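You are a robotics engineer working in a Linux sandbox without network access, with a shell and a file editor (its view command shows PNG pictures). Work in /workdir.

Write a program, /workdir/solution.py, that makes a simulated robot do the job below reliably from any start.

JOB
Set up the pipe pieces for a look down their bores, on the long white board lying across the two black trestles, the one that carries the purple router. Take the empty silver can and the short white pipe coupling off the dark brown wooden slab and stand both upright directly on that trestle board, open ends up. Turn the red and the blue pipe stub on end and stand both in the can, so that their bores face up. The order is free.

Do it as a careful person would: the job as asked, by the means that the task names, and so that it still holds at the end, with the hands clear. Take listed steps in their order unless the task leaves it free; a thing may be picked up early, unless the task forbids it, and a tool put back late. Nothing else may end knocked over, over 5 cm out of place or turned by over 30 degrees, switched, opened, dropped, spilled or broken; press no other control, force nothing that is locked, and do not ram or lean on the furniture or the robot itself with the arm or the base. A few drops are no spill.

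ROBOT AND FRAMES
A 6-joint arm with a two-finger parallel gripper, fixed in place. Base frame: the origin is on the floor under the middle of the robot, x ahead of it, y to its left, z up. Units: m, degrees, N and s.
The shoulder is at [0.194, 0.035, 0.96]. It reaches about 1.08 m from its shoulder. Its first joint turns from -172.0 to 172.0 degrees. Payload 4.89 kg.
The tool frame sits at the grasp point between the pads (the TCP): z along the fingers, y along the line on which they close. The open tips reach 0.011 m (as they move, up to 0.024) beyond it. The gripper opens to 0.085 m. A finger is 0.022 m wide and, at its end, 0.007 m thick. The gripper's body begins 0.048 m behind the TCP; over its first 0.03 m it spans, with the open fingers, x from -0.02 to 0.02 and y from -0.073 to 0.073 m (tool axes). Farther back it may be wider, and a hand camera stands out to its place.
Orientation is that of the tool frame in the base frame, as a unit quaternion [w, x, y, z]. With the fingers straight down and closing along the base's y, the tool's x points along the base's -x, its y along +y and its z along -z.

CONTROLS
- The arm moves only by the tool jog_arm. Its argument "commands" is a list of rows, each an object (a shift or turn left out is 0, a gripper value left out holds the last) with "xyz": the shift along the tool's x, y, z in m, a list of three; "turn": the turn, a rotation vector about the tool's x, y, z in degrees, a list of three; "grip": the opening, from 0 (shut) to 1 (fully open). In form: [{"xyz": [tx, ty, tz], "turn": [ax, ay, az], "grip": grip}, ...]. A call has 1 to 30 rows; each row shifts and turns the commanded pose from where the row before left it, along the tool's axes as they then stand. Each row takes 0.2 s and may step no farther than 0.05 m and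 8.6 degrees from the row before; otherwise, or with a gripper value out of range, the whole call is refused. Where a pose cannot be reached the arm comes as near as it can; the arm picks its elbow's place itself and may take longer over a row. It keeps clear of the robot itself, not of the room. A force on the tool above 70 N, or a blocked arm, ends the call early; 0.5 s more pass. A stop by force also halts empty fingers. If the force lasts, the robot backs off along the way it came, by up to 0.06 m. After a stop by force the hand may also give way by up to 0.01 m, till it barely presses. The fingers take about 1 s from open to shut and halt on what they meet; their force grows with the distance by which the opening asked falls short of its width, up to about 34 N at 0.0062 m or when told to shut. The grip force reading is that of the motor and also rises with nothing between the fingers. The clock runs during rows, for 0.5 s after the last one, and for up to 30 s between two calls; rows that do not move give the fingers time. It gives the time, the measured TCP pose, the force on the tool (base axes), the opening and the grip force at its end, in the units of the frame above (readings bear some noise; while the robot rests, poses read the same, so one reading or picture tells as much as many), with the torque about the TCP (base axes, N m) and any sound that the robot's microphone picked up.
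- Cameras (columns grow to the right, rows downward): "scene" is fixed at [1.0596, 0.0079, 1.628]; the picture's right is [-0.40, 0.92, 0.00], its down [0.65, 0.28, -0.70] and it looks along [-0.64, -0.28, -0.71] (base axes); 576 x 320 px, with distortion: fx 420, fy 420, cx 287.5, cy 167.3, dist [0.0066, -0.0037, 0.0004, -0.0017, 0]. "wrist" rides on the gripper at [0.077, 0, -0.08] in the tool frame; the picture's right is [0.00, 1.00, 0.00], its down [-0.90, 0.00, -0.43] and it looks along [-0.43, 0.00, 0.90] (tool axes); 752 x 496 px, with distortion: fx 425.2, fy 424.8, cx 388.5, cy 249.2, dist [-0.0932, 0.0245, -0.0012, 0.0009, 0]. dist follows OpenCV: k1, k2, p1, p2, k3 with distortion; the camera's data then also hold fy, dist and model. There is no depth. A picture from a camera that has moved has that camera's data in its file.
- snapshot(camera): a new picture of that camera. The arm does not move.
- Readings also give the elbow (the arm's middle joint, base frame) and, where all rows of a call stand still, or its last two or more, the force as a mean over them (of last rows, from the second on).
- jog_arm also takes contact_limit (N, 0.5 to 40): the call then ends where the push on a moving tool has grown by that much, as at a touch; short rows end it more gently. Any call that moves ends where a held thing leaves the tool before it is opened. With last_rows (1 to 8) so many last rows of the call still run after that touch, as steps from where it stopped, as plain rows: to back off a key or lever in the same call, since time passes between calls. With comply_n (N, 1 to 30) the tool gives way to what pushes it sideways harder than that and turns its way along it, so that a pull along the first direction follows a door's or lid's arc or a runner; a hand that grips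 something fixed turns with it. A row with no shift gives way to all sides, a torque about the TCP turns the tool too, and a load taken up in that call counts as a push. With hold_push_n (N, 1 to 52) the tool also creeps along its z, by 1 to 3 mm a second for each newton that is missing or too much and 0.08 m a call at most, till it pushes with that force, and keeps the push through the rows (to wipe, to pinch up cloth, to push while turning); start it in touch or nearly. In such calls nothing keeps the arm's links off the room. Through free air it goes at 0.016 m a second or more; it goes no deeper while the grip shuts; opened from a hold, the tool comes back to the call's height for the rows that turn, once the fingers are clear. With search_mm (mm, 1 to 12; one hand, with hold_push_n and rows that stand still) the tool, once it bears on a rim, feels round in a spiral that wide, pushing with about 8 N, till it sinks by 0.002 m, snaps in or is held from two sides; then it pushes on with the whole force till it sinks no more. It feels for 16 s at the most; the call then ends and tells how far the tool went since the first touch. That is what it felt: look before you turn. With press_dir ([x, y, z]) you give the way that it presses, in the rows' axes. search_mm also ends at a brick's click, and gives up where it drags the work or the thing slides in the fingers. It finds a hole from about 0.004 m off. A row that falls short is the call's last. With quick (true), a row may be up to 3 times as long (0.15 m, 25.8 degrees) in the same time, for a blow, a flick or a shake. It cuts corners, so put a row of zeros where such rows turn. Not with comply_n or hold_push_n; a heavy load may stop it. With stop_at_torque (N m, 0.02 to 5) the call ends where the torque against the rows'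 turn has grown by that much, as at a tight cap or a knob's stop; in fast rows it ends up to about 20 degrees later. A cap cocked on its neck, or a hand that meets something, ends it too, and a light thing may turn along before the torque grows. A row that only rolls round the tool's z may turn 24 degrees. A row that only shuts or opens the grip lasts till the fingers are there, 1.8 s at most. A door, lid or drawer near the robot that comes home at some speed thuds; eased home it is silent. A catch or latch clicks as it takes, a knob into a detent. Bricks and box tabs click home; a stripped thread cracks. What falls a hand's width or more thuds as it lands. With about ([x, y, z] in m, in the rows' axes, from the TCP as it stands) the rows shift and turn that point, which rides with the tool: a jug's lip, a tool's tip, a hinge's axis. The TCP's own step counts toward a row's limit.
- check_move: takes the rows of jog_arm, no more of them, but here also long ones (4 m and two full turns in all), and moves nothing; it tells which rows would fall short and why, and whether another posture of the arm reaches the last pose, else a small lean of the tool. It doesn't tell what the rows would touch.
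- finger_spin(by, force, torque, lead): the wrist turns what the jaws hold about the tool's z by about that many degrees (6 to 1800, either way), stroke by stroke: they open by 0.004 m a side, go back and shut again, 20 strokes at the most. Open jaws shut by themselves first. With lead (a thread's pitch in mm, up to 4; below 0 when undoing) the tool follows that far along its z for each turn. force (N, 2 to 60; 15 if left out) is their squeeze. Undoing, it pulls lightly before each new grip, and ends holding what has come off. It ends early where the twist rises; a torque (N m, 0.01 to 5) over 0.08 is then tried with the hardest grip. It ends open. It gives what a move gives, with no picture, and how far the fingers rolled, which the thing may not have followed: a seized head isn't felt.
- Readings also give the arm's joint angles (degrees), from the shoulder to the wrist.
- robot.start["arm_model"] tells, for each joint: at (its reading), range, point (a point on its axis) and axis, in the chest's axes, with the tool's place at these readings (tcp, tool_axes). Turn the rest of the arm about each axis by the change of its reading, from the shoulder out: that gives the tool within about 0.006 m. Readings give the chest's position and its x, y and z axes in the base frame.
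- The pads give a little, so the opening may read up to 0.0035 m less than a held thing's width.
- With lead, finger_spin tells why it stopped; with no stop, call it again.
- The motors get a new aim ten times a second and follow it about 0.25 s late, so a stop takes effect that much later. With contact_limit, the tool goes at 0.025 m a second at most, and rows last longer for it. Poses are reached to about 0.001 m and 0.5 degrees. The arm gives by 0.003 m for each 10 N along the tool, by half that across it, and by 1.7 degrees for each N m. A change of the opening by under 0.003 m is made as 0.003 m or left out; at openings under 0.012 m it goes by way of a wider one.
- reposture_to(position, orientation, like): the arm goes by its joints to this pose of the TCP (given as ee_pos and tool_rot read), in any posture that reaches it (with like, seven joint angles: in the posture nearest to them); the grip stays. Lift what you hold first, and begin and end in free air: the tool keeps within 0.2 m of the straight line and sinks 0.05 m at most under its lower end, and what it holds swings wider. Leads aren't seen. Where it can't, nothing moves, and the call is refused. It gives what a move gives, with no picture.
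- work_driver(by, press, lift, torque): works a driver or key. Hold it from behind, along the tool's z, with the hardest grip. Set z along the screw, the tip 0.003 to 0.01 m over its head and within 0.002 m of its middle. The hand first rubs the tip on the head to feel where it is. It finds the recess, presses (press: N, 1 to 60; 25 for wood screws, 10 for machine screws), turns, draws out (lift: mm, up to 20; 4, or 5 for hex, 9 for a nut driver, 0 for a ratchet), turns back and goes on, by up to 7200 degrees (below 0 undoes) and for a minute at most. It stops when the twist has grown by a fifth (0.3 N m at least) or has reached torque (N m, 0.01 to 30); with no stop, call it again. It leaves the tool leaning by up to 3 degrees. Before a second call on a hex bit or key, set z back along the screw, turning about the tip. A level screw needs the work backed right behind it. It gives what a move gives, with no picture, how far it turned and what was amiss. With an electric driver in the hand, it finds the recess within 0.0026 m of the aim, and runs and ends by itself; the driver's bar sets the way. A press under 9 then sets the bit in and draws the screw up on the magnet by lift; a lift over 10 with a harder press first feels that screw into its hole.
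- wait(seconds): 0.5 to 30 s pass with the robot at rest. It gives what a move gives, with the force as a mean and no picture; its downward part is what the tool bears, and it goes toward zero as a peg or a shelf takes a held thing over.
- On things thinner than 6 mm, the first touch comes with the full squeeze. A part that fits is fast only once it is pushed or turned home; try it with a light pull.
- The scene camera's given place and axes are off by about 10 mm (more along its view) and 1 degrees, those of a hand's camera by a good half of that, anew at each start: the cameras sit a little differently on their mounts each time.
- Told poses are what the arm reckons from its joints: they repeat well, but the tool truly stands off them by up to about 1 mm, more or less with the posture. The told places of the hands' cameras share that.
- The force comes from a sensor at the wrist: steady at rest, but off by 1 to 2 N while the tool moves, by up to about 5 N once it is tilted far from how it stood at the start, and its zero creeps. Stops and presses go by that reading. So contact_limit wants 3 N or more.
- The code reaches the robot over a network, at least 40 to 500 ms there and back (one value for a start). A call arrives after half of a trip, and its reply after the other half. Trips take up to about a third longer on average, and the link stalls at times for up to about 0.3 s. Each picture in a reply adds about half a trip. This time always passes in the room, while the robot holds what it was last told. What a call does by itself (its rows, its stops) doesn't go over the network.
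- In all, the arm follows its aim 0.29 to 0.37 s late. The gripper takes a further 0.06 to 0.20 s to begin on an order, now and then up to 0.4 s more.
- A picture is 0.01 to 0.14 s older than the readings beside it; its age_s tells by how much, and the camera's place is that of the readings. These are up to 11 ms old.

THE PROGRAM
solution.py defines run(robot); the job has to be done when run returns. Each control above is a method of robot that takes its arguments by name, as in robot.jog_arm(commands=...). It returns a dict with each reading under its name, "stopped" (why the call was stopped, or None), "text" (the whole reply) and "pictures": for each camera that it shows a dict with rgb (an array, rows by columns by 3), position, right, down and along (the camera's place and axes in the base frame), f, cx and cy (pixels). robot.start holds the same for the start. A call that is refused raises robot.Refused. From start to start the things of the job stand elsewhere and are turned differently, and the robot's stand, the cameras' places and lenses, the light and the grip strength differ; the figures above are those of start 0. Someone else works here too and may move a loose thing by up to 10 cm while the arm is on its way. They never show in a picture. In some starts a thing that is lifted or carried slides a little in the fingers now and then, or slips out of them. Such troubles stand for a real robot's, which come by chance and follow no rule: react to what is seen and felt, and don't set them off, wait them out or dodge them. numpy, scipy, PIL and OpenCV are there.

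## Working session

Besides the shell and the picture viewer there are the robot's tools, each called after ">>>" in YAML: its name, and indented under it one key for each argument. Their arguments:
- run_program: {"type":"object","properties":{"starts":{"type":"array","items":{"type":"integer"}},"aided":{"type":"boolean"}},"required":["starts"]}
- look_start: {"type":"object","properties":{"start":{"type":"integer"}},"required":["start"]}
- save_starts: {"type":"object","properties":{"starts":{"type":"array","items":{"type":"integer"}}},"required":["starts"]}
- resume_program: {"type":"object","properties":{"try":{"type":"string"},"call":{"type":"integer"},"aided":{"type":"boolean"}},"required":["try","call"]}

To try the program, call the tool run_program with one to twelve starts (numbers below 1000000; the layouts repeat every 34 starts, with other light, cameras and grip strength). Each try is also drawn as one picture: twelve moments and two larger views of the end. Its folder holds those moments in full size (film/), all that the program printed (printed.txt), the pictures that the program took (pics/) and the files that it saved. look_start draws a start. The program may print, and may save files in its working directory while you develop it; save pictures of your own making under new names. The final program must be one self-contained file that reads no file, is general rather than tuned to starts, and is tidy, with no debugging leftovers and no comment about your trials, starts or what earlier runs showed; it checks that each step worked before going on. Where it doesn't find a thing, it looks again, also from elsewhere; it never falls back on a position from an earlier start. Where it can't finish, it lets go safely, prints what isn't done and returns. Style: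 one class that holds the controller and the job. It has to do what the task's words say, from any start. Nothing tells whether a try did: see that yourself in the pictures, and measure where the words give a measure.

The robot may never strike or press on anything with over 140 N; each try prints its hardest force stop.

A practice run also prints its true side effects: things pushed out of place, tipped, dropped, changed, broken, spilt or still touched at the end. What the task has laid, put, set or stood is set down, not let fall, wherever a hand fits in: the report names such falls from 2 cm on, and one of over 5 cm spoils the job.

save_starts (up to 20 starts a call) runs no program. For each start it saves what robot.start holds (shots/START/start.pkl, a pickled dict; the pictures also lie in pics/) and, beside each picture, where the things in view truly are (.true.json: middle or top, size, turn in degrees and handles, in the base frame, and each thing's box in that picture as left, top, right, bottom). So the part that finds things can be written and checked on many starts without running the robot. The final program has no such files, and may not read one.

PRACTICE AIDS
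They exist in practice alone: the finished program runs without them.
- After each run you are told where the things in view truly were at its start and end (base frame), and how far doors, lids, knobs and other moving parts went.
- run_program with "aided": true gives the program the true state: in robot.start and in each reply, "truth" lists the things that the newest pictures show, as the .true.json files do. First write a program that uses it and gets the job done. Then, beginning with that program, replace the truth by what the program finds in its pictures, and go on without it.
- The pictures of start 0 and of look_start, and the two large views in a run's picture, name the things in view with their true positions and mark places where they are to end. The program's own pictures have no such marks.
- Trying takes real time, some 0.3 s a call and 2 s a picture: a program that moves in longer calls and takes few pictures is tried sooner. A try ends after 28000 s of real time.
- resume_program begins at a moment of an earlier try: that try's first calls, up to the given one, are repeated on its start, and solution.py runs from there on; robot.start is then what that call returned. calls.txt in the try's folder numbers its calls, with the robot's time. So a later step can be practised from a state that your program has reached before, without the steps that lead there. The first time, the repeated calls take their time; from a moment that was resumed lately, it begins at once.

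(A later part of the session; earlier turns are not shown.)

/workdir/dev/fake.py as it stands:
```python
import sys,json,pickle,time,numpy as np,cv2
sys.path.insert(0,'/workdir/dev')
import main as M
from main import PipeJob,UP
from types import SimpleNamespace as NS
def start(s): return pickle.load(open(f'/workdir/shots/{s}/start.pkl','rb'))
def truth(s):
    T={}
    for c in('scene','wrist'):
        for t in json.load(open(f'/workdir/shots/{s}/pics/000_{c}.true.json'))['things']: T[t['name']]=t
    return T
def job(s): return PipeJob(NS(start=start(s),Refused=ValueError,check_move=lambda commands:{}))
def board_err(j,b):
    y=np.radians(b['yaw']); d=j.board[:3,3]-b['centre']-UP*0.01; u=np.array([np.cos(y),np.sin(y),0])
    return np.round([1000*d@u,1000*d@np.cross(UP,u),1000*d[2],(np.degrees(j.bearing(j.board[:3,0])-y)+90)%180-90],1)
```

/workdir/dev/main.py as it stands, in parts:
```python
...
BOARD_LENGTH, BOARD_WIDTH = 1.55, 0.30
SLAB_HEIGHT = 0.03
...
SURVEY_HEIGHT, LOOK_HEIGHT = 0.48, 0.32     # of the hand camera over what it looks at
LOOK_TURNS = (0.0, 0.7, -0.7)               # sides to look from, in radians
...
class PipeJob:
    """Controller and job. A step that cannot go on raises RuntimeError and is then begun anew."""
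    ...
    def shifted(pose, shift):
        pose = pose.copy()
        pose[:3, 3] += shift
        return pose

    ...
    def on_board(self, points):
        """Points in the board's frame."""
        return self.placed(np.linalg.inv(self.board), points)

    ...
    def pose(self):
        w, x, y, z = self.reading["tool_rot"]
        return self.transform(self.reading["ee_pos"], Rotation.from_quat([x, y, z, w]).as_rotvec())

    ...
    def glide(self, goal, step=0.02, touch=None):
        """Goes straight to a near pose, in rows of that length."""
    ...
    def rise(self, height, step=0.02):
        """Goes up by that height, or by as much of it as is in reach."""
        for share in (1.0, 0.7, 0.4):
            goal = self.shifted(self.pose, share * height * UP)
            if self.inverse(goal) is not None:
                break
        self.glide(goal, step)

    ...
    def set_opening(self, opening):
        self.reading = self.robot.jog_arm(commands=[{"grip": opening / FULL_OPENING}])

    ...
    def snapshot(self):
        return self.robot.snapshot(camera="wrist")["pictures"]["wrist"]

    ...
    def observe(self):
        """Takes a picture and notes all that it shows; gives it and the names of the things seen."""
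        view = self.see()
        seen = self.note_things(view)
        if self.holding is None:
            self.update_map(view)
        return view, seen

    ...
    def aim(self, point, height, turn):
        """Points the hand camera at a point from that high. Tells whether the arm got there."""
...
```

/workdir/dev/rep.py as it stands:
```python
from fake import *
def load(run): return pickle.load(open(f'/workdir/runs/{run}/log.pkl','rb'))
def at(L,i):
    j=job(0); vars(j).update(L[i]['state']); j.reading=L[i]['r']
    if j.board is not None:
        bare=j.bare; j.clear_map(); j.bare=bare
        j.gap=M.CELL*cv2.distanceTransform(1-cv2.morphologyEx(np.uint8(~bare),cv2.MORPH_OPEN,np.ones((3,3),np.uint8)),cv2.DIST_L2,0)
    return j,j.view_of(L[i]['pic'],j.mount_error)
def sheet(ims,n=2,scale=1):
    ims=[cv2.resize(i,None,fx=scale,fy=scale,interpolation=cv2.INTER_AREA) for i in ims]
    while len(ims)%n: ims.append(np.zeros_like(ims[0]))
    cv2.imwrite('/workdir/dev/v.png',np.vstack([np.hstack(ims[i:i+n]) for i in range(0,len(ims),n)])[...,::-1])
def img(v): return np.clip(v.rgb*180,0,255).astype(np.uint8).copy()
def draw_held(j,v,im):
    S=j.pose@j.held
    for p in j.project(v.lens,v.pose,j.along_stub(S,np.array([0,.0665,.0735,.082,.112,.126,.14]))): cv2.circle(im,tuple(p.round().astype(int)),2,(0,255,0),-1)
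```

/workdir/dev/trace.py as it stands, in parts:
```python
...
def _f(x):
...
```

>>> run_program:
  starts: [600,601,602,603,604,605,606,607,608,609,610,611]
  aided: true

```text
start 600: the program ran to its end; ended at 310 s after 184 calls; force stops 0; side effects: none; picture: runs/014_start600/film.png
truly, at the start (base frame, m): stir stick can middle [0.747, -0.123, 0.899], turned 61.0 degrees; primed board middle [0.68, 0.02, 0.799], turned -83.0 degrees; drain coupling middle [0.761, -0.226, 0.861], turned 84.0 degrees; red pipe stub middle [0.787, -0.382, 0.818], turned 100.0 degrees; blue pipe stub middle [0.648, -0.495, 0.818], turned 81.0 degrees; battery pack middle [0.64, 0.4, 1.021], turned -170.0 degrees; trim router middle [0.636, 0.399, 0.903], turned -170.0 degrees; trim router switch middle [0.632, 0.445, 0.919], turned to -0.0 degrees (shut 0.0, open 50.0)
truly, at the end (base frame, m): stir stick can middle [0.684, 0.042, 0.869], turned 62.0 degrees; primed board middle [0.68, 0.02, 0.799], turned -83.0 degrees; drain coupling middle [0.676, -0.249, 0.831], turned 87.0 degrees; red pipe stub middle [0.702, 0.043, 0.883], turned -160.0 degrees; blue pipe stub middle [0.673, 0.041, 0.883], turned -160.0 degrees; battery pack middle [0.64, 0.4, 1.021], turned -170.0 degrees; walnut worktop sample middle [0.76, -0.15, 0.824], turned -83.0 degrees
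truly, parts that move: trim router switch turns from 0 (shut) to 50 (open) degrees: -0 at the start, -0 to -0 on the way, -0 at the end
can: the held thing left the tool
coupling: stopped in row 9: the held thing left the tool; the commanded pose is now the measured one
Done: can and coupling stand on the board, and both stubs stand in the can.

start 601: the program ran to its end; ended at 239 s after 146 calls; force stops 0; side effects: none; picture: runs/014_start601/film.png
truly, at the start (base frame, m): stir stick can middle [0.667, -0.09, 0.899], turned 60.0 degrees; primed board middle [0.58, 0.02, 0.799], turned -83.0 degrees; drain coupling middle [0.644, -0.22, 0.861], turned -137.0 degrees; red pipe stub middle [0.63, -0.389, 0.818], turned -122.0 degrees; blue pipe stub middle [0.659, -0.521, 0.818], turned -2.0 degrees; walnut worktop sample middle [0.66, -0.15, 0.824], turned -83.0 degrees
truly, at the end (base frame, m): stir stick can middle [0.576, 0.042, 0.869], turned 64.0 degrees; primed board middle [0.58, 0.02, 0.799], turned -83.0 degrees; drain coupling middle [0.544, -0.274, 0.831], turned -137.0 degrees; red pipe stub middle [0.594, 0.042, 0.883], turned -158.0 degrees; blue pipe stub middle [0.558, 0.041, 0.883], turned -158.0 degrees; walnut worktop sample middle [0.66, -0.15, 0.824], turned -83.0 degrees; battery pack middle [0.54, 0.4, 1.021], turned -170.0 degrees
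truly, parts that move: trim router switch turns from 0 (shut) to 50 (open) degrees: -0 at the start, -0 to -0 on the way, -0 at the end
can: the held thing left the tool
Done: can and coupling stand on the board, and both stubs stand in the can.

start 602: the program ran to its end; ended at 242 s after 130 calls; force stops 0; side effects: none; picture: runs/014_start602/film.png
truly, at the start (base frame, m): stir stick can middle [0.64, -0.107, 0.899], turned 92.0 degrees; primed board middle [0.58, 0.02, 0.799], turned -83.0 degrees; drain coupling middle [0.675, -0.23, 0.861], turned 71.0 degrees; red pipe stub middle [0.655, -0.34, 0.818], turned 14.0 degrees; blue pipe stub middle [0.53, -0.494, 0.818], turned -88.0 degrees
truly, at the end (base frame, m): stir stick can middle [0.581, 0.032, 0.869], turned 94.0 degrees; primed board middle [0.58, 0.02, 0.799], turned -83.0 degrees; drain coupling middle [0.539, -0.221, 0.831], turned 71.0 degrees; red pipe stub middle [0.597, 0.032, 0.883], turned -132.0 degrees; blue pipe stub middle [0.567, 0.033, 0.883], turned -132.0 degrees; walnut worktop sample middle [0.66, -0.15, 0.824], turned -83.0 degrees; battery pack middle [0.54, 0.4, 1.021], turned -170.0 degrees
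truly, parts that move: trim router switch turns from 0 (shut) to 50 (open) degrees: -0 at the start, -0 to -0 on the way, -0 at the end
can: the held thing left the tool
Done: can and coupling stand on the board, and both stubs stand in the can.

start 603: the program ran to its end; ended at 231 s after 155 calls; force stops 0; side effects: none; picture: runs/014_start603/film.png
truly, at the start (base frame, m): stir stick can middle [0.774, -0.148, 0.899], turned 103.0 degrees; primed board middle [0.68, -0.03, 0.799], turned -83.0 degrees; drain coupling middle [0.758, -0.267, 0.861], turned 29.0 degrees; red pipe stub middle [0.652, -0.585, 0.818], turned -95.0 degrees; blue pipe stub middle [0.838, -0.513, 0.818], turned -100.0 degrees
truly, at the end (base frame, m): stir stick can middle [0.676, -0.008, 0.869], turned 103.0 degrees; primed board middle [0.68, -0.03, 0.799], turned -83.0 degrees; drain coupling middle [0.628, -0.205, 0.831], turned 33.0 degrees; red pipe stub middle [0.696, -0.01, 0.883], turned -129.0 degrees; blue pipe stub middle [0.66, -0.008, 0.883], turned -129.0 degrees; battery pack middle [0.64, 0.35, 1.021], turned -170.0 degrees; walnut worktop sample middle [0.76, -0.2, 0.824], turned -83.0 degrees
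truly, parts that move: trim router switch turns from 0 (shut) to 50 (open) degrees: -0 at the start, -0 to -0 on the way, -0 at the end
coupling: the held thing left the tool
Done: can and coupling stand on the board, and both stubs stand in the can.

start 604: the program ran to its end; ended at 295 s after 168 calls; force stops 0; side effects: none; picture: runs/014_start604/film.png
truly, at the start (base frame, m): stir stick can middle [0.698, -0.141, 0.899], turned -114.0 degrees; primed board middle [0.63, -0.03, 0.799], turned -83.0 degrees; drain coupling middle [0.734, -0.282, 0.861], turned -171.0 degrees; red pipe stub middle [0.625, -0.637, 0.818], turned 84.0 degrees; blue pipe stub middle [0.769, -0.51, 0.818], turned 144.0 degrees; battery pack middle [0.59, 0.35, 1.021], turned -170.0 degrees
truly, at the end (base frame, m): stir stick can middle [0.625, -0.008, 0.869], turned -115.0 degrees; primed board middle [0.63, -0.03, 0.799], turned -83.0 degrees; drain coupling middle [0.739, -0.342, 0.831], turned -176.0 degrees; red pipe stub middle [0.642, -0.009, 0.883], turned 16.0 degrees; blue pipe stub middle [0.606, -0.009, 0.883], turned 17.0 degrees; battery pack middle [0.59, 0.35, 1.021], turned -170.0 degrees; walnut worktop sample middle [0.71, -0.2, 0.824], turned -83.0 degrees
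truly, parts that move: trim router switch turns from 0 (shut) to 50 (open) degrees: -0 at the start, -0 to -0 on the way, -0 at the end
coupling: the held thing left the tool
Done: can and coupling stand on the board, and both stubs stand in the can.

start 605: the program ran to its end; ended at 231 s after 150 calls; force stops 0; side effects: none; picture: runs/014_start605/film.png
truly, at the start (base frame, m): stir stick can middle [0.692, -0.079, 0.899], turned -92.0 degrees; primed board middle [0.63, 0.02, 0.799], turned -83.0 degrees; drain coupling middle [0.723, -0.192, 0.861], turned 28.0 degrees; red pipe stub middle [0.746, -0.48, 0.818], turned 90.0 degrees; blue pipe stub middle [0.583, -0.524, 0.818], turned -105.0 degrees
truly, at the end (base frame, m): stir stick can middle [0.623, 0.038, 0.869], turned -93.0 degrees; primed board middle [0.63, 0.02, 0.799], turned -83.0 degrees; drain coupling middle [0.59, -0.174, 0.831], turned 29.0 degrees; red pipe stub middle [0.641, 0.039, 0.883], turned 39.0 degrees; blue pipe stub middle [0.604, 0.037, 0.883], turned 40.0 degrees; walnut worktop sample middle [0.71, -0.15, 0.824], turned -83.0 degrees; battery pack middle [0.59, 0.4, 1.021], turned -170.0 degrees
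truly, parts that move: trim router switch turns from 0 (shut) to 50 (open) degrees: -0 at the start, -0 to -0 on the way, -0 at the end
coupling: the held thing left the tool
Done: can and coupling stand on the board, and both stubs stand in the can.

start 606: the program ran to its end; ended at 250 s after 149 calls; force stops 0; side effects: none; picture: runs/014_start606/film.png
truly, at the start (base frame, m): stir stick can middle [0.772, -0.123, 0.899], turned -86.0 degrees; primed board middle [0.68, -0.03, 0.799], turned -83.0 degrees; drain coupling middle [0.779, -0.23, 0.861], turned -48.0 degrees; red pipe stub middle [0.65, -0.431, 0.818], turned 7.0 degrees; blue pipe stub middle [0.683, -0.537, 0.818], turned -122.0 degrees; battery pack middle [0.64, 0.35, 1.021], turned -170.0 degrees
truly, at the end (base frame, m): stir stick can middle [0.678, -0.016, 0.869], turned -86.0 degrees; primed board middle [0.68, -0.03, 0.799], turned -83.0 degrees; drain coupling middle [0.654, -0.311, 0.831], turned -47.0 degrees; red pipe stub middle [0.697, -0.016, 0.883], turned 57.0 degrees; blue pipe stub middle [0.664, -0.016, 0.883], turned 56.0 degrees; walnut worktop sample middle [0.76, -0.2, 0.824], turned -83.0 degrees; battery pack middle [0.64, 0.35, 1.021], turned -170.0 degrees
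truly, parts that move: trim router switch turns from 0 (shut) to 50 (open) degrees: -0 at the start, -0 to -0 on the way, -0 at the end
red: the held thing left the tool
Done: can and coupling stand on the board, and both stubs stand in the can.

start 607: the program ran to its end; ended at 299 s after 195 calls; force stops 0; side effects: none; picture: runs/014_start607/film.png
truly, at the start (base frame, m): stir stick can middle [0.693, -0.185, 0.899], turned -123.0 degrees; primed board middle [0.63, -0.08, 0.799], turned -83.0 degrees; drain coupling middle [0.714, -0.33, 0.861], turned 9.0 degrees; red pipe stub middle [0.59, -0.443, 0.818], turned -100.0 degrees; blue pipe stub middle [0.776, -0.494, 0.818], turned -45.0 degrees; battery pack middle [0.59, 0.3, 1.021], turned -170.0 degrees; trim router middle [0.586, 0.299, 0.903], turned -170.0 degrees
truly, at the end (base frame, m): stir stick can middle [0.624, -0.059, 0.869], turned -124.0 degrees; primed board middle [0.63, -0.08, 0.799], turned -83.0 degrees; drain coupling middle [0.569, -0.187, 0.831], turned 8.0 degrees; red pipe stub middle [0.641, -0.06, 0.883], turned 3.0 degrees; blue pipe stub middle [0.607, -0.057, 0.883], turned 4.0 degrees; battery pack middle [0.59, 0.3, 1.021], turned -170.0 degrees; walnut worktop sample middle [0.71, -0.25, 0.824], turned -83.0 degrees
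truly, parts that move: trim router switch turns from 0 (shut) to 50 (open) degrees: -0 at the start, -0 to -0 on the way, -0 at the end
red: the held thing left the tool
Done: can and coupling stand on the board, and both stubs stand in the can.

start 608: the program ran to its end; ended at 663 s after 413 calls; force stops 0; side effects: none; picture: runs/014_start608/film.png
truly, at the start (base frame, m): stir stick can middle [0.713, -0.189, 0.899], turned 20.0 degrees; primed board middle [0.63, -0.08, 0.799], turned -83.0 degrees; drain coupling middle [0.744, -0.322, 0.861], turned 96.0 degrees; red pipe stub middle [0.7, -0.485, 0.818], turned -178.0 degrees; blue pipe stub middle [0.643, -0.556, 0.818], turned -177.0 degrees; battery pack middle [0.59, 0.3, 1.021], turned -170.0 degrees; trim router middle [0.586, 0.299, 0.903], turned -170.0 degrees
truly, at the end (base frame, m): stir stick can middle [0.625, -0.057, 0.869], turned 20.0 degrees; primed board middle [0.63, -0.08, 0.799], turned -83.0 degrees; drain coupling middle [0.589, -0.344, 0.831], turned 96.0 degrees; red pipe stub middle [0.593, -0.151, 0.879], turned 126.0 degrees; blue pipe stub middle [0.645, -0.061, 0.883], turned 169.0 degrees; battery pack middle [0.59, 0.3, 1.021], turned -170.0 degrees; walnut worktop sample middle [0.71, -0.25, 0.824], turned -83.0 degrees
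truly, parts that move: trim router switch turns from 0 (shut) to 50 (open) degrees: -0 at the start, -0 to -0 on the way, -0 at the end
red: the held thing left the tool
red: it is not found
red: it is not found
red: it is not found
red: it is not found
red: it is not found
red: it is not found
red: it is not found
red: it is not found
red: it is not found
red: it is not found
red: it is not found
red: it is not found
Not done: the red stub does not stand in the can.

start 609: the program ran to its end; ended at 313 s after 205 calls; force stops 0; side effects: none; picture: runs/014_start609/film.png
truly, at the start (base frame, m): stir stick can middle [0.666, -0.075, 0.899], turned -100.0 degrees; primed board middle [0.58, 0.02, 0.799], turned -83.0 degrees; drain coupling middle [0.648, -0.209, 0.861], turned 67.0 degrees; red pipe stub middle [0.622, -0.404, 0.818], turned 173.0 degrees; blue pipe stub middle [0.656, -0.494, 0.818], turned -158.0 degrees
truly, at the end (base frame, m): stir stick can middle [0.577, 0.035, 0.869], turned -100.0 degrees; primed board middle [0.58, 0.02, 0.799], turned -83.0 degrees; drain coupling middle [0.54, -0.221, 0.831], turned 67.0 degrees; red pipe stub middle [0.595, 0.037, 0.883], turned 34.0 degrees; blue pipe stub middle [0.563, 0.034, 0.883], turned 12.0 degrees; walnut worktop sample middle [0.66, -0.15, 0.824], turned -83.0 degrees; battery pack middle [0.54, 0.4, 1.021], turned -170.0 degrees
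truly, parts that move: trim router switch turns from 0 (shut) to 50 (open) degrees: -0 at the start, -0 to -0 on the way, -0 at the end
blue: the held thing left the tool
Done: can and coupling stand on the board, and both stubs stand in the can.

start 610: the program ran to its end; ended at 317 s after 187 calls; force stops 0; side effects: none; picture: runs/014_start610/film.png
truly, at the start (base frame, m): stir stick can middle [0.719, -0.086, 0.899], turned -107.0 degrees; primed board middle [0.63, 0.02, 0.799], turned -83.0 degrees; drain coupling middle [0.729, -0.219, 0.861], turned -159.0 degrees; red pipe stub middle [0.719, -0.341, 0.818], turned -45.0 degrees; blue pipe stub middle [0.69, -0.48, 0.818], turned 56.0 degrees; walnut worktop sample middle [0.71, -0.15, 0.824], turned -83.0 degrees
truly, at the end (base frame, m): stir stick can middle [0.626, 0.045, 0.869], turned -107.0 degrees; primed board middle [0.63, 0.02, 0.799], turned -83.0 degrees; drain coupling middle [0.578, -0.125, 0.831], turned -161.0 degrees; red pipe stub middle [0.644, 0.046, 0.883], turned 25.0 degrees; blue pipe stub middle [0.608, 0.042, 0.883], turned 21.0 degrees; battery pack middle [0.59, 0.4, 1.021], turned -170.0 degrees; walnut worktop sample middle [0.71, -0.15, 0.824], turned -83.0 degrees
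truly, parts that move: trim router switch turns from 0 (shut) to 50 (open) degrees: -0 at the start, -0 to -0 on the way, -0 at the end
blue: the held thing left the tool
Done: can and coupling stand on the board, and both stubs stand in the can.

start 611: the program ran to its end; ended at 285 s after 159 calls; force stops 0; side effects: none; picture: runs/014_start611/film.png
truly, at the start (base frame, m): stir stick can middle [0.753, -0.145, 0.899], turned -180.0 degrees; primed board middle [0.68, -0.03, 0.799], turned -83.0 degrees; drain coupling middle [0.787, -0.246, 0.861], turned 112.0 degrees; red pipe stub middle [0.772, -0.566, 0.818], turned 171.0 degrees; blue pipe stub middle [0.767, -0.445, 0.818], turned -177.0 degrees; battery pack middle [0.64, 0.35, 1.021], turned -170.0 degrees; trim router middle [0.636, 0.349, 0.903], turned -170.0 degrees; trim router switch middle [0.632, 0.395, 0.919], turned to -0.0 degrees (shut 0.0, open 50.0)
truly, at the end (base frame, m): stir stick can middle [0.674, -0.008, 0.869], turned 180.0 degrees; primed board middle [0.68, -0.03, 0.799], turned -83.0 degrees; drain coupling middle [0.636, -0.265, 0.831], turned 112.0 degrees; red pipe stub middle [0.692, -0.01, 0.883], turned -65.0 degrees; blue pipe stub middle [0.663, -0.009, 0.883], turned -65.0 degrees; battery pack middle [0.64, 0.35, 1.021], turned -170.0 degrees; walnut worktop sample middle [0.76, -0.2, 0.824], turned -83.0 degrees
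truly, parts that move: trim router switch turns from 0 (shut) to 50 (open) degrees: -0 at the start, -0 to -0 on the way, -0 at the end
blue: the held thing left the tool
Done: can and coupling stand on the board, and both stubs stand in the can.
```

```bash
cd /workdir/dev; export OMP_NUM_THREADS=1 OPENBLAS_NUM_THREADS=1; grep -h INJECTED ../runs/014_*/trace.txt; grep -A14 INJECTED ../runs/014_start608/trace.txt | cut -c1-180; python - <<'EOF'
from rep import *
L=load('014_start608')
k=[i for i in range(len(L)) if L[i]['state']['holding']=='red'][-1]
print(k)
sheet([img(at(L,i)[1]) for i in (k+1,k+2,k+3,k+5)])
EOF
```

```text
45.8 INJECTED can carry 0.3 [0.726, -0.0717, 0.948]
48.6 INJECTED can carry 0.55 [0.6171, -0.0187, 0.9462]
54.7 INJECTED can carry 0.9 [0.5825, 0.0316, 0.9467]
74.1 INJECTED coupling carry 0.35 [0.7102, -0.1916, 0.8807]
77.8 INJECTED coupling carry 0.55 [0.7385, -0.3409, 0.88]
73.9 INJECTED coupling carry 0.9 [0.5928, -0.1769, 0.8786]
110.0 INJECTED red lift 0.9 [0.589, -0.4399, 0.8897]
112.3 INJECTED red travel 0.3 [0.6454, -0.2736, 0.9626]
163.5 INJECTED red travel 0.7 [0.5727, -0.161, 1.0822]
214.5 INJECTED blue travel 0.5 [0.5813, -0.2045, 1.0013]
211.1 INJECTED blue travel 0.95 [0.5285, 0.0128, 1.0977]
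262.8 INJECTED blue over 0.99 [0.6465, -0.0091, 1.1014]
163.5 INJECTED red travel 0.7 [0.5727, -0.161, 1.0822]
163.5 !! stand_in_can RuntimeError('the held thing left the tool') [0.5727, -0.161, 1.0822] 0.0 [-0.1, 0.0, 0.8]
163.5 !! move_stub RuntimeError('the held thing left the tool') [0.5727, -0.161, 1.0822] 0.0 [-0.1, 0.0, 0.8]
163.5 >> let_go ()
167.0 release (0.0240) None w 0.024 at [0.5728, -0.161, 1.0822]
167.0 let_go () None 
172.1 note_things (view)  #15 coupling[0.587, -0.3444, 0.8548]
175.6 note_things (view)  #16 can[0.6249, -0.0564, 0.9281] coupling[0.5873, -0.3425, 0.8536]
179.2 note_things (view)  #17 can[0.6254, -0.0559, 0.9295]
185.3 note_things (view)  #18 blue[0.6389, -0.556, 0.8163] coupling[0.585, -0.3451, 0.8546]
189.1 note_things (view)  #19 blue[0.6412, -0.557, 0.8163] can[0.6243, -0.0555, 0.9242] coupling[0.5861, -0.3447, 0.855]
192.9 note_things (view)  #20 can[0.6246, -0.0592, 0.9278]
197.1 note_things (view)  #21 
197.1 !! in_place RuntimeError('it is not found') [0.5526, 0.4196, 1.2077] 0.024 [-1.2, 0.1, -0.7]
197.1 >> let_go ()
14
```

View /workdir/dev/v.png

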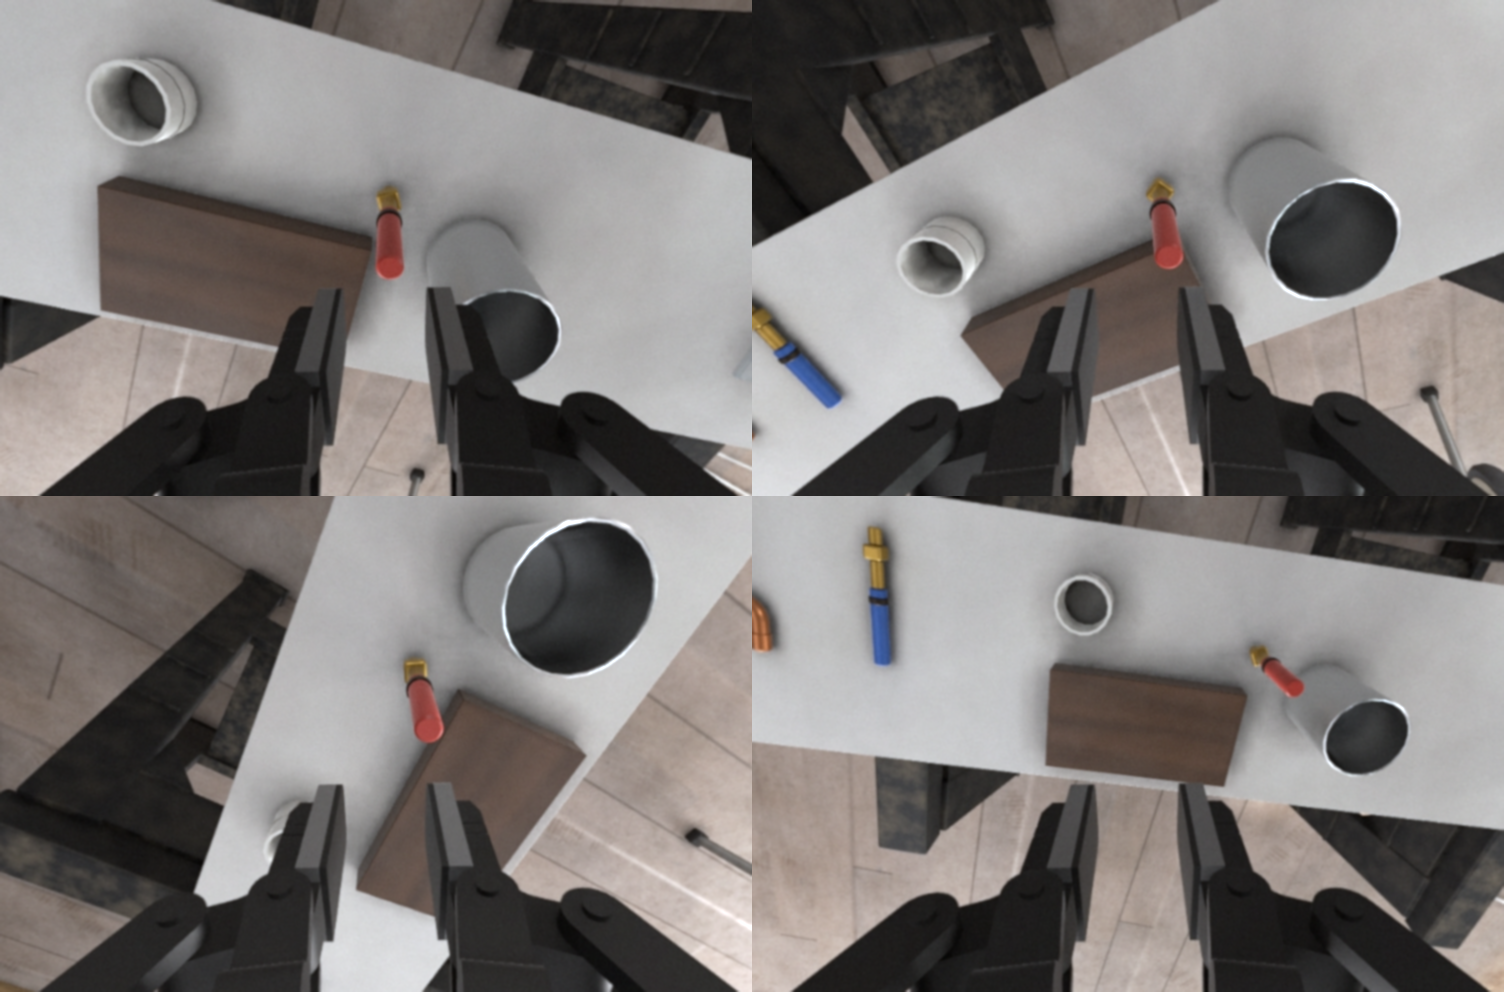

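```bash
cd /workdir/runs; grep -A16 'left the tool; the' 014_start600/trace.txt | cut -c1-170 | head -24; echo; for s in 601 604 610 611; do echo == $s; grep -A12 INJECTED 014_start$s/trace.txt | grep -v 'let_go\|!!' | cut -c1-170; done
```

```text
107.3 !! carry_tube RuntimeError('stopped in row 9: the held thing left the tool; the commanded pose is now the measured one') [0.6447, -0.2518, 0.8821] 0.0441 [0.7, 0.2,
107.3 !! move_tube RuntimeError('stopped in row 9: the held thing left the tool; the commanded pose is now the measured one') [0.6447, -0.2518, 0.8821] 0.0441 [0.7, 0.2, 
107.3 >> let_go ()
110.6 release (0.0850) None w 0.0851 at [0.6447, -0.2518, 0.8822]
113.0 let_go () None 
115.4 note_things (view)  #11 coupling[0.6755, -0.2502, 0.8557] red[0.7865, -0.3822, 0.8183]
115.4 in_place (coupling,0.7000) True 
118.8 note_things (view)  #12 blue[0.6484, -0.4952, 0.8183] red[0.7875, -0.3832, 0.8183]
118.8 in_place (red,0.0000) False 
118.8 >> move_stub (red)
125.0 reach_over_stub (red) ((0.0480,90,1),0.0380) 
125.0 note_things (view)  #13 
132.2 feel_down ([0.7914, -0.4049, 0.8347]) -0.0020 
135.0 take (red,0.0000) None w 0.016 at [0.7905, -0.4042, 0.8347]
138.8 >> lay_down (red)
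149.4 feel_down ([0.7751, -0.4006, 0.8346]) 0.0042 
150.7 release (0.0280) None w 0.0285 at [0.7748, -0.4, 0.839]
152.5 lay_down (red) None 

== 601
48.6 INJECTED can carry 0.55 [0.6171, -0.0187, 0.9462]
50.2 >> carry_tube (can,[0.666, -0.0904, 0.9382])
56.7 feel_down ([0.666, -0.0904, 0.9382]) 0.0110 
57.9 release (0.0850) None w 0.0852 at [0.6661, -0.0894, 0.9504]
60.2 carry_tube (can,[0.666, -0.0904, 0.9382]) None 
63.6 note_things (view)  #6 can[0.6642, -0.0914, 0.9565] coupling[0.6414, -0.2216, 0.8851]
63.6 in_place (can,0.7000) False 
63.6 >> move_tube (can)
67.9 note_things (view)  #7 can[0.6651, -0.0906, 0.9581] coupling[0.6431, -0.2203, 0.8832]
== 604
77.8 INJECTED coupling carry 0.55 [0.7385, -0.3409, 0.88]
81.2 release (0.0850) None w 0.0851 at [0.7385, -0.3408, 0.88]
86.2 note_things (view)  #9 blue[0.7673, -0.51, 0.8163] coupling[0.7378, -0.3422, 0.8544]
86.2 in_place (coupling,0.7000) True 
90.1 note_things (view)  #10 blue[0.7679, -0.5079, 0.8163] red[0.6241, -0.6361, 0.8163]
90.1 in_place (red,0.0000) False 
90.1 >> move_stub (red)
96.3 reach_over_stub (red) ((0.0480,90,1),0.0380) 
96.3 note_things (view)  #11 
== 610
211.1 INJECTED blue travel 0.95 [0.5285, 0.0128, 1.0977]
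214.4 release (0.0240) None w 0.024 at [0.5285, 0.0128, 1.0977]
218.4 note_things (view)  #21 blue[0.5232, -0.0371, 0.8166] can[0.6249, 0.0443, 0.9283] coupling[0.5765, -0.1246, 0.8542]
218.4 in_place (blue,0.7000) False 
218.4 >> move_stub (blue)
226.7 reach_over_stub (blue) ((0.0480,90,1),0.0380) 
226.7 note_things (view)  #22 
233.6 feel_down ([0.5206, -0.0589, 0.833]) -0.0013 
236.4 take (blue,0.0000) None w 0.016 at [0.5208, -0.0593, 0.8338]
== 611
262.8 INJECTED blue over 0.99 [0.6465, -0.0091, 1.1014]
266.1 release (0.0240) None w 0.0241 at [0.6465, -0.0091, 1.1014]
270.4 note_things (view)  #24 blue[-0.011, 0.0, 0.0] can[0.6742, -0.0103, 0.9295] red[0.017, -0.0015, 0.0]
270.4 in_place (blue,0.7000) True 
273.3 note_things (view)  #25 blue[-0.011, -0.0005, 0.0] can[0.6736, -0.0107, 0.9289] red[0.0185, -0.0015, 0.0]
273.3 in_place (can,0.7000) True 
277.6 note_things (view)  #26 can[0.6734, -0.0084, 0.9261] coupling[0.6338, -0.2675, 0.8546]
277.6 in_place (coupling,0.7000) True 
282.1 note_things (view)  #27 blue[-0.011, -0.0005, 0.0] can[0.6735, -0.0108, 0.9294] red[0.0185, -0.002, 0.0]
```

```bash
cd /workdir; cat > dev/inject2.py <<'EOF'


import os as _os, re as _re, inspect as _inspect
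_N = int((_re.findall(r"start(\d+)", _os.getcwd()) or [0])[-1])
_FAULTS = [("can", 0.004), ("can", 0.012), ("can", 0.02), ("can", 0.028), ("can", 0.035), ("can", 0.016),
           ("coupling", 0.003), ("coupling", 0.008), ("coupling", 0.013), ("coupling", 0.018), ("coupling", 0.023), ("coupling", 0.011)]
_fault = [_FAULTS[_N % 12]]
_follow = PipeJob.follow
_STOP = True


class _End(Exception):
    pass


def _faulty(self, poses, touch=None):
    if _fault and self.holding == _fault[0][0] and poses:
        name, beyond = _fault[0]
        if np.linalg.norm((poses[-1] - self.pose)[:2, 3]) > 0.03:
            _fault.pop()
            line = np.linspace(self.pose[:3, 3], poses[-1][:3, 3], 200)
            cell = (self.on_board(line)[:, :2] + [BOARD_LENGTH / 2, BOARD_WIDTH / 2])
            sg = np.sign(cell[0] - [BOARD_LENGTH / 2, BOARD_WIDTH / 2])
            loc = self.on_board(line)[:, :2]
            sg = np.sign(self.on_board(self.taken_at[:3, 3])[:2])
            out = np.linalg.norm(np.maximum(np.abs(loc - sg * [0.178, 0.059]) - [0.11, 0.06], 0), axis=1)
            self.glide(self.shifted(self.pose, line[np.argmax(out > beyond)] - line[0]), 0.015)
            self.set_opening(0.085)
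            self.rise(0.06)
            print(self.reading["time"], "INJECTED", name, beyond, _f(self.pose), file=_T, flush=True)
            if _STOP:
                self.holding = None
                self.places[name] = np.r_[self.pose[:2, 3], self.level + SLAB_HEIGHT]
                for turn in LOOK_TURNS:
                    self.aim(self.places[name], LOOK_HEIGHT, turn)
                    self.observe()
                    print([(t["centre"], t.get("foot_top_z")) for t in self.robot.snapshot(camera="wrist")["truth"] if name in t["name"]], file=_T)
                raise _End
            raise RuntimeError("the held thing left the tool")
    return _follow(self, poses, touch)


PipeJob.follow = _faulty
_run = run


def run(robot):
    try:
        _run(robot)
    except _End:
        pass
EOF
cat dev/main.py dev/trace.py dev/inject2.py > solution.py; python -c "import ast;ast.parse(open('solution.py').read())"
```

```text
(no output)
```

>>> run_program:
  starts: [612,613,614,615,616,618,619,620,621,622]
  aided: true

```text
start 612: the program ran to its end; ended at 96 s after 51 calls; force stops 0; side effects: stick pot tipped; picture: runs/015_start612/film.png
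truly, at the start (base frame, m): stir stick can middle [0.642, -0.113, 0.899], turned -31.0 degrees; primed board middle [0.58, 0.02, 0.799], turned -83.0 degrees; drain coupling middle [0.667, -0.21, 0.861], turned 180.0 degrees; red pipe stub middle [0.517, -0.294, 0.818], turned -68.0 degrees; blue pipe stub middle [0.741, -0.48, 0.818], turned -13.0 degrees; walnut worktop sample middle [0.66, -0.15, 0.824], turned -83.0 degrees
truly, at the end (base frame, m): stir stick can middle [0.599, 0.048, 0.848], turned 6.0 degrees; primed board middle [0.58, 0.02, 0.799], turned -83.0 degrees; drain coupling middle [0.667, -0.21, 0.861], turned 180.0 degrees; red pipe stub middle [0.517, -0.294, 0.818], turned -68.0 degrees; blue pipe stub middle [0.741, -0.48, 0.818], turned -13.0 degrees; walnut worktop sample middle [0.66, -0.15, 0.824], turned -83.0 degrees; battery pack middle [0.54, 0.4, 1.021], turned -170.0 degrees
truly, parts that move: trim router switch turns from 0 (shut) to 50 (open) degrees: -0 at the start, -0 to -0 on the way, -0 at the end

start 613: the program ran to its end; ended at 53 s after 39 calls; force stops 0; side effects: stick pot tipped; picture: runs/015_start613/film.png
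truly, at the start (base frame, m): stir stick can middle [0.735, -0.099, 0.899], turned 100.0 degrees; primed board middle [0.68, 0.02, 0.799], turned -83.0 degrees; drain coupling middle [0.758, -0.218, 0.861], turned -55.0 degrees; red pipe stub middle [0.739, -0.315, 0.818], turned -165.0 degrees; blue pipe stub middle [0.645, -0.527, 0.818], turned -39.0 degrees; walnut worktop sample middle [0.76, -0.15, 0.824], turned -83.0 degrees
truly, at the end (base frame, m): stir stick can middle [0.706, 0.073, 0.848], turned -172.0 degrees; primed board middle [0.68, 0.02, 0.799], turned -83.0 degrees; drain coupling middle [0.758, -0.218, 0.861], turned -55.0 degrees; red pipe stub middle [0.739, -0.315, 0.818], turned -165.0 degrees; blue pipe stub middle [0.645, -0.527, 0.818], turned -39.0 degrees; walnut worktop sample middle [0.76, -0.15, 0.824], turned -83.0 degrees
truly, parts that move: trim router switch turns from 0 (shut) to 50 (open) degrees: -0 at the start, -0 to -0 on the way, -0 at the end

start 614: the program ran to its end; ended at 52 s after 39 calls; force stops 0; side effects: stick pot tipped; picture: runs/015_start614/film.png
truly, at the start (base frame, m): stir stick can middle [0.703, -0.145, 0.899], turned -180.0 degrees; primed board middle [0.63, -0.03, 0.799], turned -83.0 degrees; drain coupling middle [0.704, -0.243, 0.861], turned 108.0 degrees; red pipe stub middle [0.655, -0.412, 0.818], turned -108.0 degrees; blue pipe stub middle [0.727, -0.409, 0.818], turned 73.0 degrees; battery pack middle [0.59, 0.35, 1.021], turned -170.0 degrees; trim router middle [0.586, 0.349, 0.903], turned -170.0 degrees
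truly, at the end (base frame, m): stir stick can middle [0.646, 0.034, 0.848], turned -170.0 degrees; primed board middle [0.63, -0.03, 0.799], turned -83.0 degrees; drain coupling middle [0.704, -0.243, 0.861], turned 108.0 degrees; red pipe stub middle [0.655, -0.412, 0.818], turned -108.0 degrees; blue pipe stub middle [0.727, -0.409, 0.818], turned 73.0 degrees; walnut worktop sample middle [0.71, -0.2, 0.824], turned -83.0 degrees; battery pack middle [0.59, 0.35, 1.021], turned -170.0 degrees
truly, parts that move: trim router switch turns from 0 (shut) to 50 (open) degrees: -0 at the start, -0 to -0 on the way, -0 at the end

start 615: the program ran to its end; ended at 69 s after 39 calls; force stops 0; side effects: stick pot tipped; picture: runs/015_start615/film.png
truly, at the start (base frame, m): stir stick can middle [0.678, -0.131, 0.899], turned 95.0 degrees; primed board middle [0.63, -0.03, 0.799], turned -83.0 degrees; drain coupling middle [0.695, -0.253, 0.861], turned -91.0 degrees; red pipe stub middle [0.563, -0.336, 0.818], turned 51.0 degrees; blue pipe stub middle [0.653, -0.522, 0.818], turned 159.0 degrees
truly, at the end (base frame, m): stir stick can middle [0.628, 0.035, 0.848], turned 5.0 degrees; primed board middle [0.63, -0.03, 0.799], turned -83.0 degrees; drain coupling middle [0.695, -0.253, 0.861], turned -91.0 degrees; red pipe stub middle [0.563, -0.336, 0.818], turned 51.0 degrees; blue pipe stub middle [0.653, -0.522, 0.818], turned 159.0 degrees; walnut worktop sample middle [0.71, -0.2, 0.824], turned -83.0 degrees; battery pack middle [0.59, 0.35, 1.021], turned -170.0 degrees; trim router middle [0.586, 0.349, 0.903], turned -170.0 degrees
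truly, parts that move: trim router switch turns from 0 (shut) to 50 (open) degrees: -0 at the start, -0 to -0 on the way, -0 at the end

start 616: the program ran to its end; ended at 55 s after 39 calls; force stops 0; side effects: stick pot tipped; picture: runs/015_start616/film.png
truly, at the start (base frame, m): stir stick can middle [0.726, -0.156, 0.899], turned -94.0 degrees; primed board middle [0.63, -0.03, 0.799], turned -83.0 degrees; drain coupling middle [0.717, -0.26, 0.861], turned 180.0 degrees; red pipe stub middle [0.607, -0.463, 0.818], turned 85.0 degrees; blue pipe stub middle [0.802, -0.427, 0.818], turned 79.0 degrees; walnut worktop sample middle [0.71, -0.2, 0.824], turned -83.0 degrees
truly, at the end (base frame, m): stir stick can middle [0.642, 0.034, 0.848], turned -172.0 degrees; primed board middle [0.63, -0.03, 0.799], turned -83.0 degrees; drain coupling middle [0.717, -0.26, 0.861], turned 180.0 degrees; red pipe stub middle [0.607, -0.463, 0.818], turned 85.0 degrees; blue pipe stub middle [0.802, -0.427, 0.818], turned 79.0 degrees; walnut worktop sample middle [0.71, -0.2, 0.824], turned -83.0 degrees; battery pack middle [0.59, 0.35, 1.021], turned -170.0 degrees; trim router middle [0.586, 0.349, 0.903], turned -170.0 degrees
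truly, parts that move: trim router switch turns from 0 (shut) to 50 (open) degrees: -0 at the start, -0 to -0 on the way, -0 at the end

start 618: the program ran to its end; ended at 89 s after 58 calls; force stops 0; side effects: pvc coupling tipped; picture: runs/015_start618/film.png
truly, at the start (base frame, m): stir stick can middle [0.772, -0.214, 0.899], turned -101.0 degrees; primed board middle [0.68, -0.08, 0.799], turned -83.0 degrees; drain coupling middle [0.744, -0.308, 0.861], turned -97.0 degrees; red pipe stub middle [0.833, -0.457, 0.818], turned 99.0 degrees; blue pipe stub middle [0.674, -0.48, 0.818], turned -35.0 degrees
truly, at the end (base frame, m): stir stick can middle [0.675, -0.055, 0.869], turned -102.0 degrees; primed board middle [0.68, -0.08, 0.799], turned -83.0 degrees; drain coupling middle [0.647, -0.294, 0.835], turned -88.0 degrees; red pipe stub middle [0.833, -0.457, 0.818], turned 99.0 degrees; blue pipe stub middle [0.674, -0.48, 0.818], turned -35.0 degrees; walnut worktop sample middle [0.76, -0.25, 0.824], turned -83.0 degrees
truly, parts that move: trim router switch turns from 0 (shut) to 50 (open) degrees: -0 at the start, -0 to -0 on the way, -0 at the end

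start 619: the program ran to its end; ended at 109 s after 61 calls; force stops 0; side effects: pvc coupling tipped; picture: runs/015_start619/film.png
truly, at the start (base frame, m): stir stick can middle [0.753, -0.145, 0.899], turned -180.0 degrees; primed board middle [0.68, -0.03, 0.799], turned -83.0 degrees; drain coupling middle [0.767, -0.26, 0.861], turned -180.0 degrees; red pipe stub middle [0.638, -0.243, 0.818], turned 94.0 degrees; blue pipe stub middle [0.72, -0.51, 0.818], turned -140.0 degrees
truly, at the end (base frame, m): stir stick can middle [0.674, -0.007, 0.869], turned 180.0 degrees; primed board middle [0.68, -0.03, 0.799], turned -83.0 degrees; drain coupling middle [0.641, -0.147, 0.835], turned -88.0 degrees; red pipe stub middle [0.638, -0.243, 0.818], turned 94.0 degrees; blue pipe stub middle [0.72, -0.51, 0.818], turned -140.0 degrees; walnut worktop sample middle [0.76, -0.2, 0.824], turned -83.0 degrees
truly, parts that move: trim router switch turns from 0 (shut) to 50 (open) degrees: -0 at the start, -0 to -0 on the way, -0 at the end

start 620: the program ran to its end; ended at 98 s after 60 calls; force stops 0; side effects: pvc coupling tipped; picture: runs/015_start620/film.png
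truly, at the start (base frame, m): stir stick can middle [0.722, -0.094, 0.899], turned 15.0 degrees; primed board middle [0.63, 0.02, 0.799], turned -83.0 degrees; drain coupling middle [0.741, -0.213, 0.861], turned 115.0 degrees; red pipe stub middle [0.723, -0.315, 0.818], turned -1.0 degrees; blue pipe stub middle [0.658, -0.39, 0.818], turned -170.0 degrees; walnut worktop sample middle [0.71, -0.15, 0.824], turned -83.0 degrees
truly, at the end (base frame, m): stir stick can middle [0.633, 0.039, 0.869], turned 20.0 degrees; primed board middle [0.63, 0.02, 0.799], turned -83.0 degrees; drain coupling middle [0.594, -0.18, 0.835], turned 100.0 degrees; red pipe stub middle [0.723, -0.315, 0.818], turned -1.0 degrees; blue pipe stub middle [0.658, -0.39, 0.818], turned -170.0 degrees; walnut worktop sample middle [0.71, -0.15, 0.824], turned -83.0 degrees
truly, parts that move: trim router switch turns from 0 (shut) to 50 (open) degrees: -0 at the start, -0 to -0 on the way, -0 at the end

start 621: the program ran to its end; ended at 91 s after 58 calls; force stops 0; side effects: pvc coupling tipped; picture: runs/015_start621/film.png
truly, at the start (base frame, m): stir stick can middle [0.653, -0.095, 0.899], turned -180.0 degrees; primed board middle [0.58, 0.02, 0.799], turned -83.0 degrees; drain coupling middle [0.649, -0.21, 0.861], turned -72.0 degrees; red pipe stub middle [0.634, -0.518, 0.818], turned 162.0 degrees; blue pipe stub middle [0.705, -0.332, 0.818], turned -179.0 degrees
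truly, at the end (base frame, m): stir stick can middle [0.577, 0.044, 0.869], turned 179.0 degrees; primed board middle [0.58, 0.02, 0.799], turned -83.0 degrees; drain coupling middle [0.541, -0.208, 0.835], turned -92.0 degrees; red pipe stub middle [0.634, -0.518, 0.818], turned 162.0 degrees; blue pipe stub middle [0.705, -0.332, 0.818], turned -179.0 degrees; walnut worktop sample middle [0.66, -0.15, 0.824], turned -83.0 degrees
truly, parts that move: trim router switch turns from 0 (shut) to 50 (open) degrees: -0 at the start, -0 to -0 on the way, -0 at the end

start 622: the program ran to its end; ended at 86 s after 58 calls; force stops 0; side effects: pvc coupling tipped; picture: runs/015_start622/film.png
truly, at the start (base frame, m): stir stick can middle [0.703, -0.145, 0.899], turned -180.0 degrees; primed board middle [0.63, -0.03, 0.799], turned -83.0 degrees; drain coupling middle [0.715, -0.248, 0.861], turned 115.0 degrees; red pipe stub middle [0.647, -0.397, 0.818], turned 16.0 degrees; blue pipe stub middle [0.671, -0.526, 0.818], turned -58.0 degrees; battery pack middle [0.59, 0.35, 1.021], turned -170.0 degrees; trim router middle [0.586, 0.349, 0.903], turned -170.0 degrees
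truly, at the end (base frame, m): stir stick can middle [0.629, -0.014, 0.869], turned -180.0 degrees; primed board middle [0.63, -0.03, 0.799], turned -83.0 degrees; drain coupling middle [0.598, -0.247, 0.835], turned 108.0 degrees; red pipe stub middle [0.647, -0.397, 0.818], turned 16.0 degrees; blue pipe stub middle [0.671, -0.526, 0.818], turned -58.0 degrees; walnut worktop sample middle [0.71, -0.2, 0.824], turned -83.0 degrees
truly, parts that move: trim router switch turns from 0 (shut) to 50 (open) degrees: -0 at the start, -0 to -0 on the way, -0 at the end
```

```bash
cd /workdir/dev; export OMP_NUM_THREADS=1 OPENBLAS_NUM_THREADS=1; tail -4 ../runs/015_start612/trace.txt | cut -c1-200;  python - <<'EOF'
from rep import *
ims=[]
for s,k in ((612,-3),(613,-2),(614,-1),(616,-3),(618,-3),(619,-2),(620,-1),(621,-3),(622,-3)):
    L=load(f'015_start{s}'); ims.append(img(at(L,len(L)+k)[1])[:380,120:650])
sheet(ims,3)
EOF
```

```text
94.7 note_things (view)  #12 coupling[0.6654, -0.2087, 0.8841]
[([0.599, 0.048, 0.848], [0.792, 0.904])]
94.7 !! carry_tube _End() [0.5993, -0.029, 1.077] 0.0851 [0.0, -0.8, 0.9]
94.7 !! move_tube _End() [0.5993, -0.029, 1.077] 0.0851 [0.0, -0.8, 0.9]
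```

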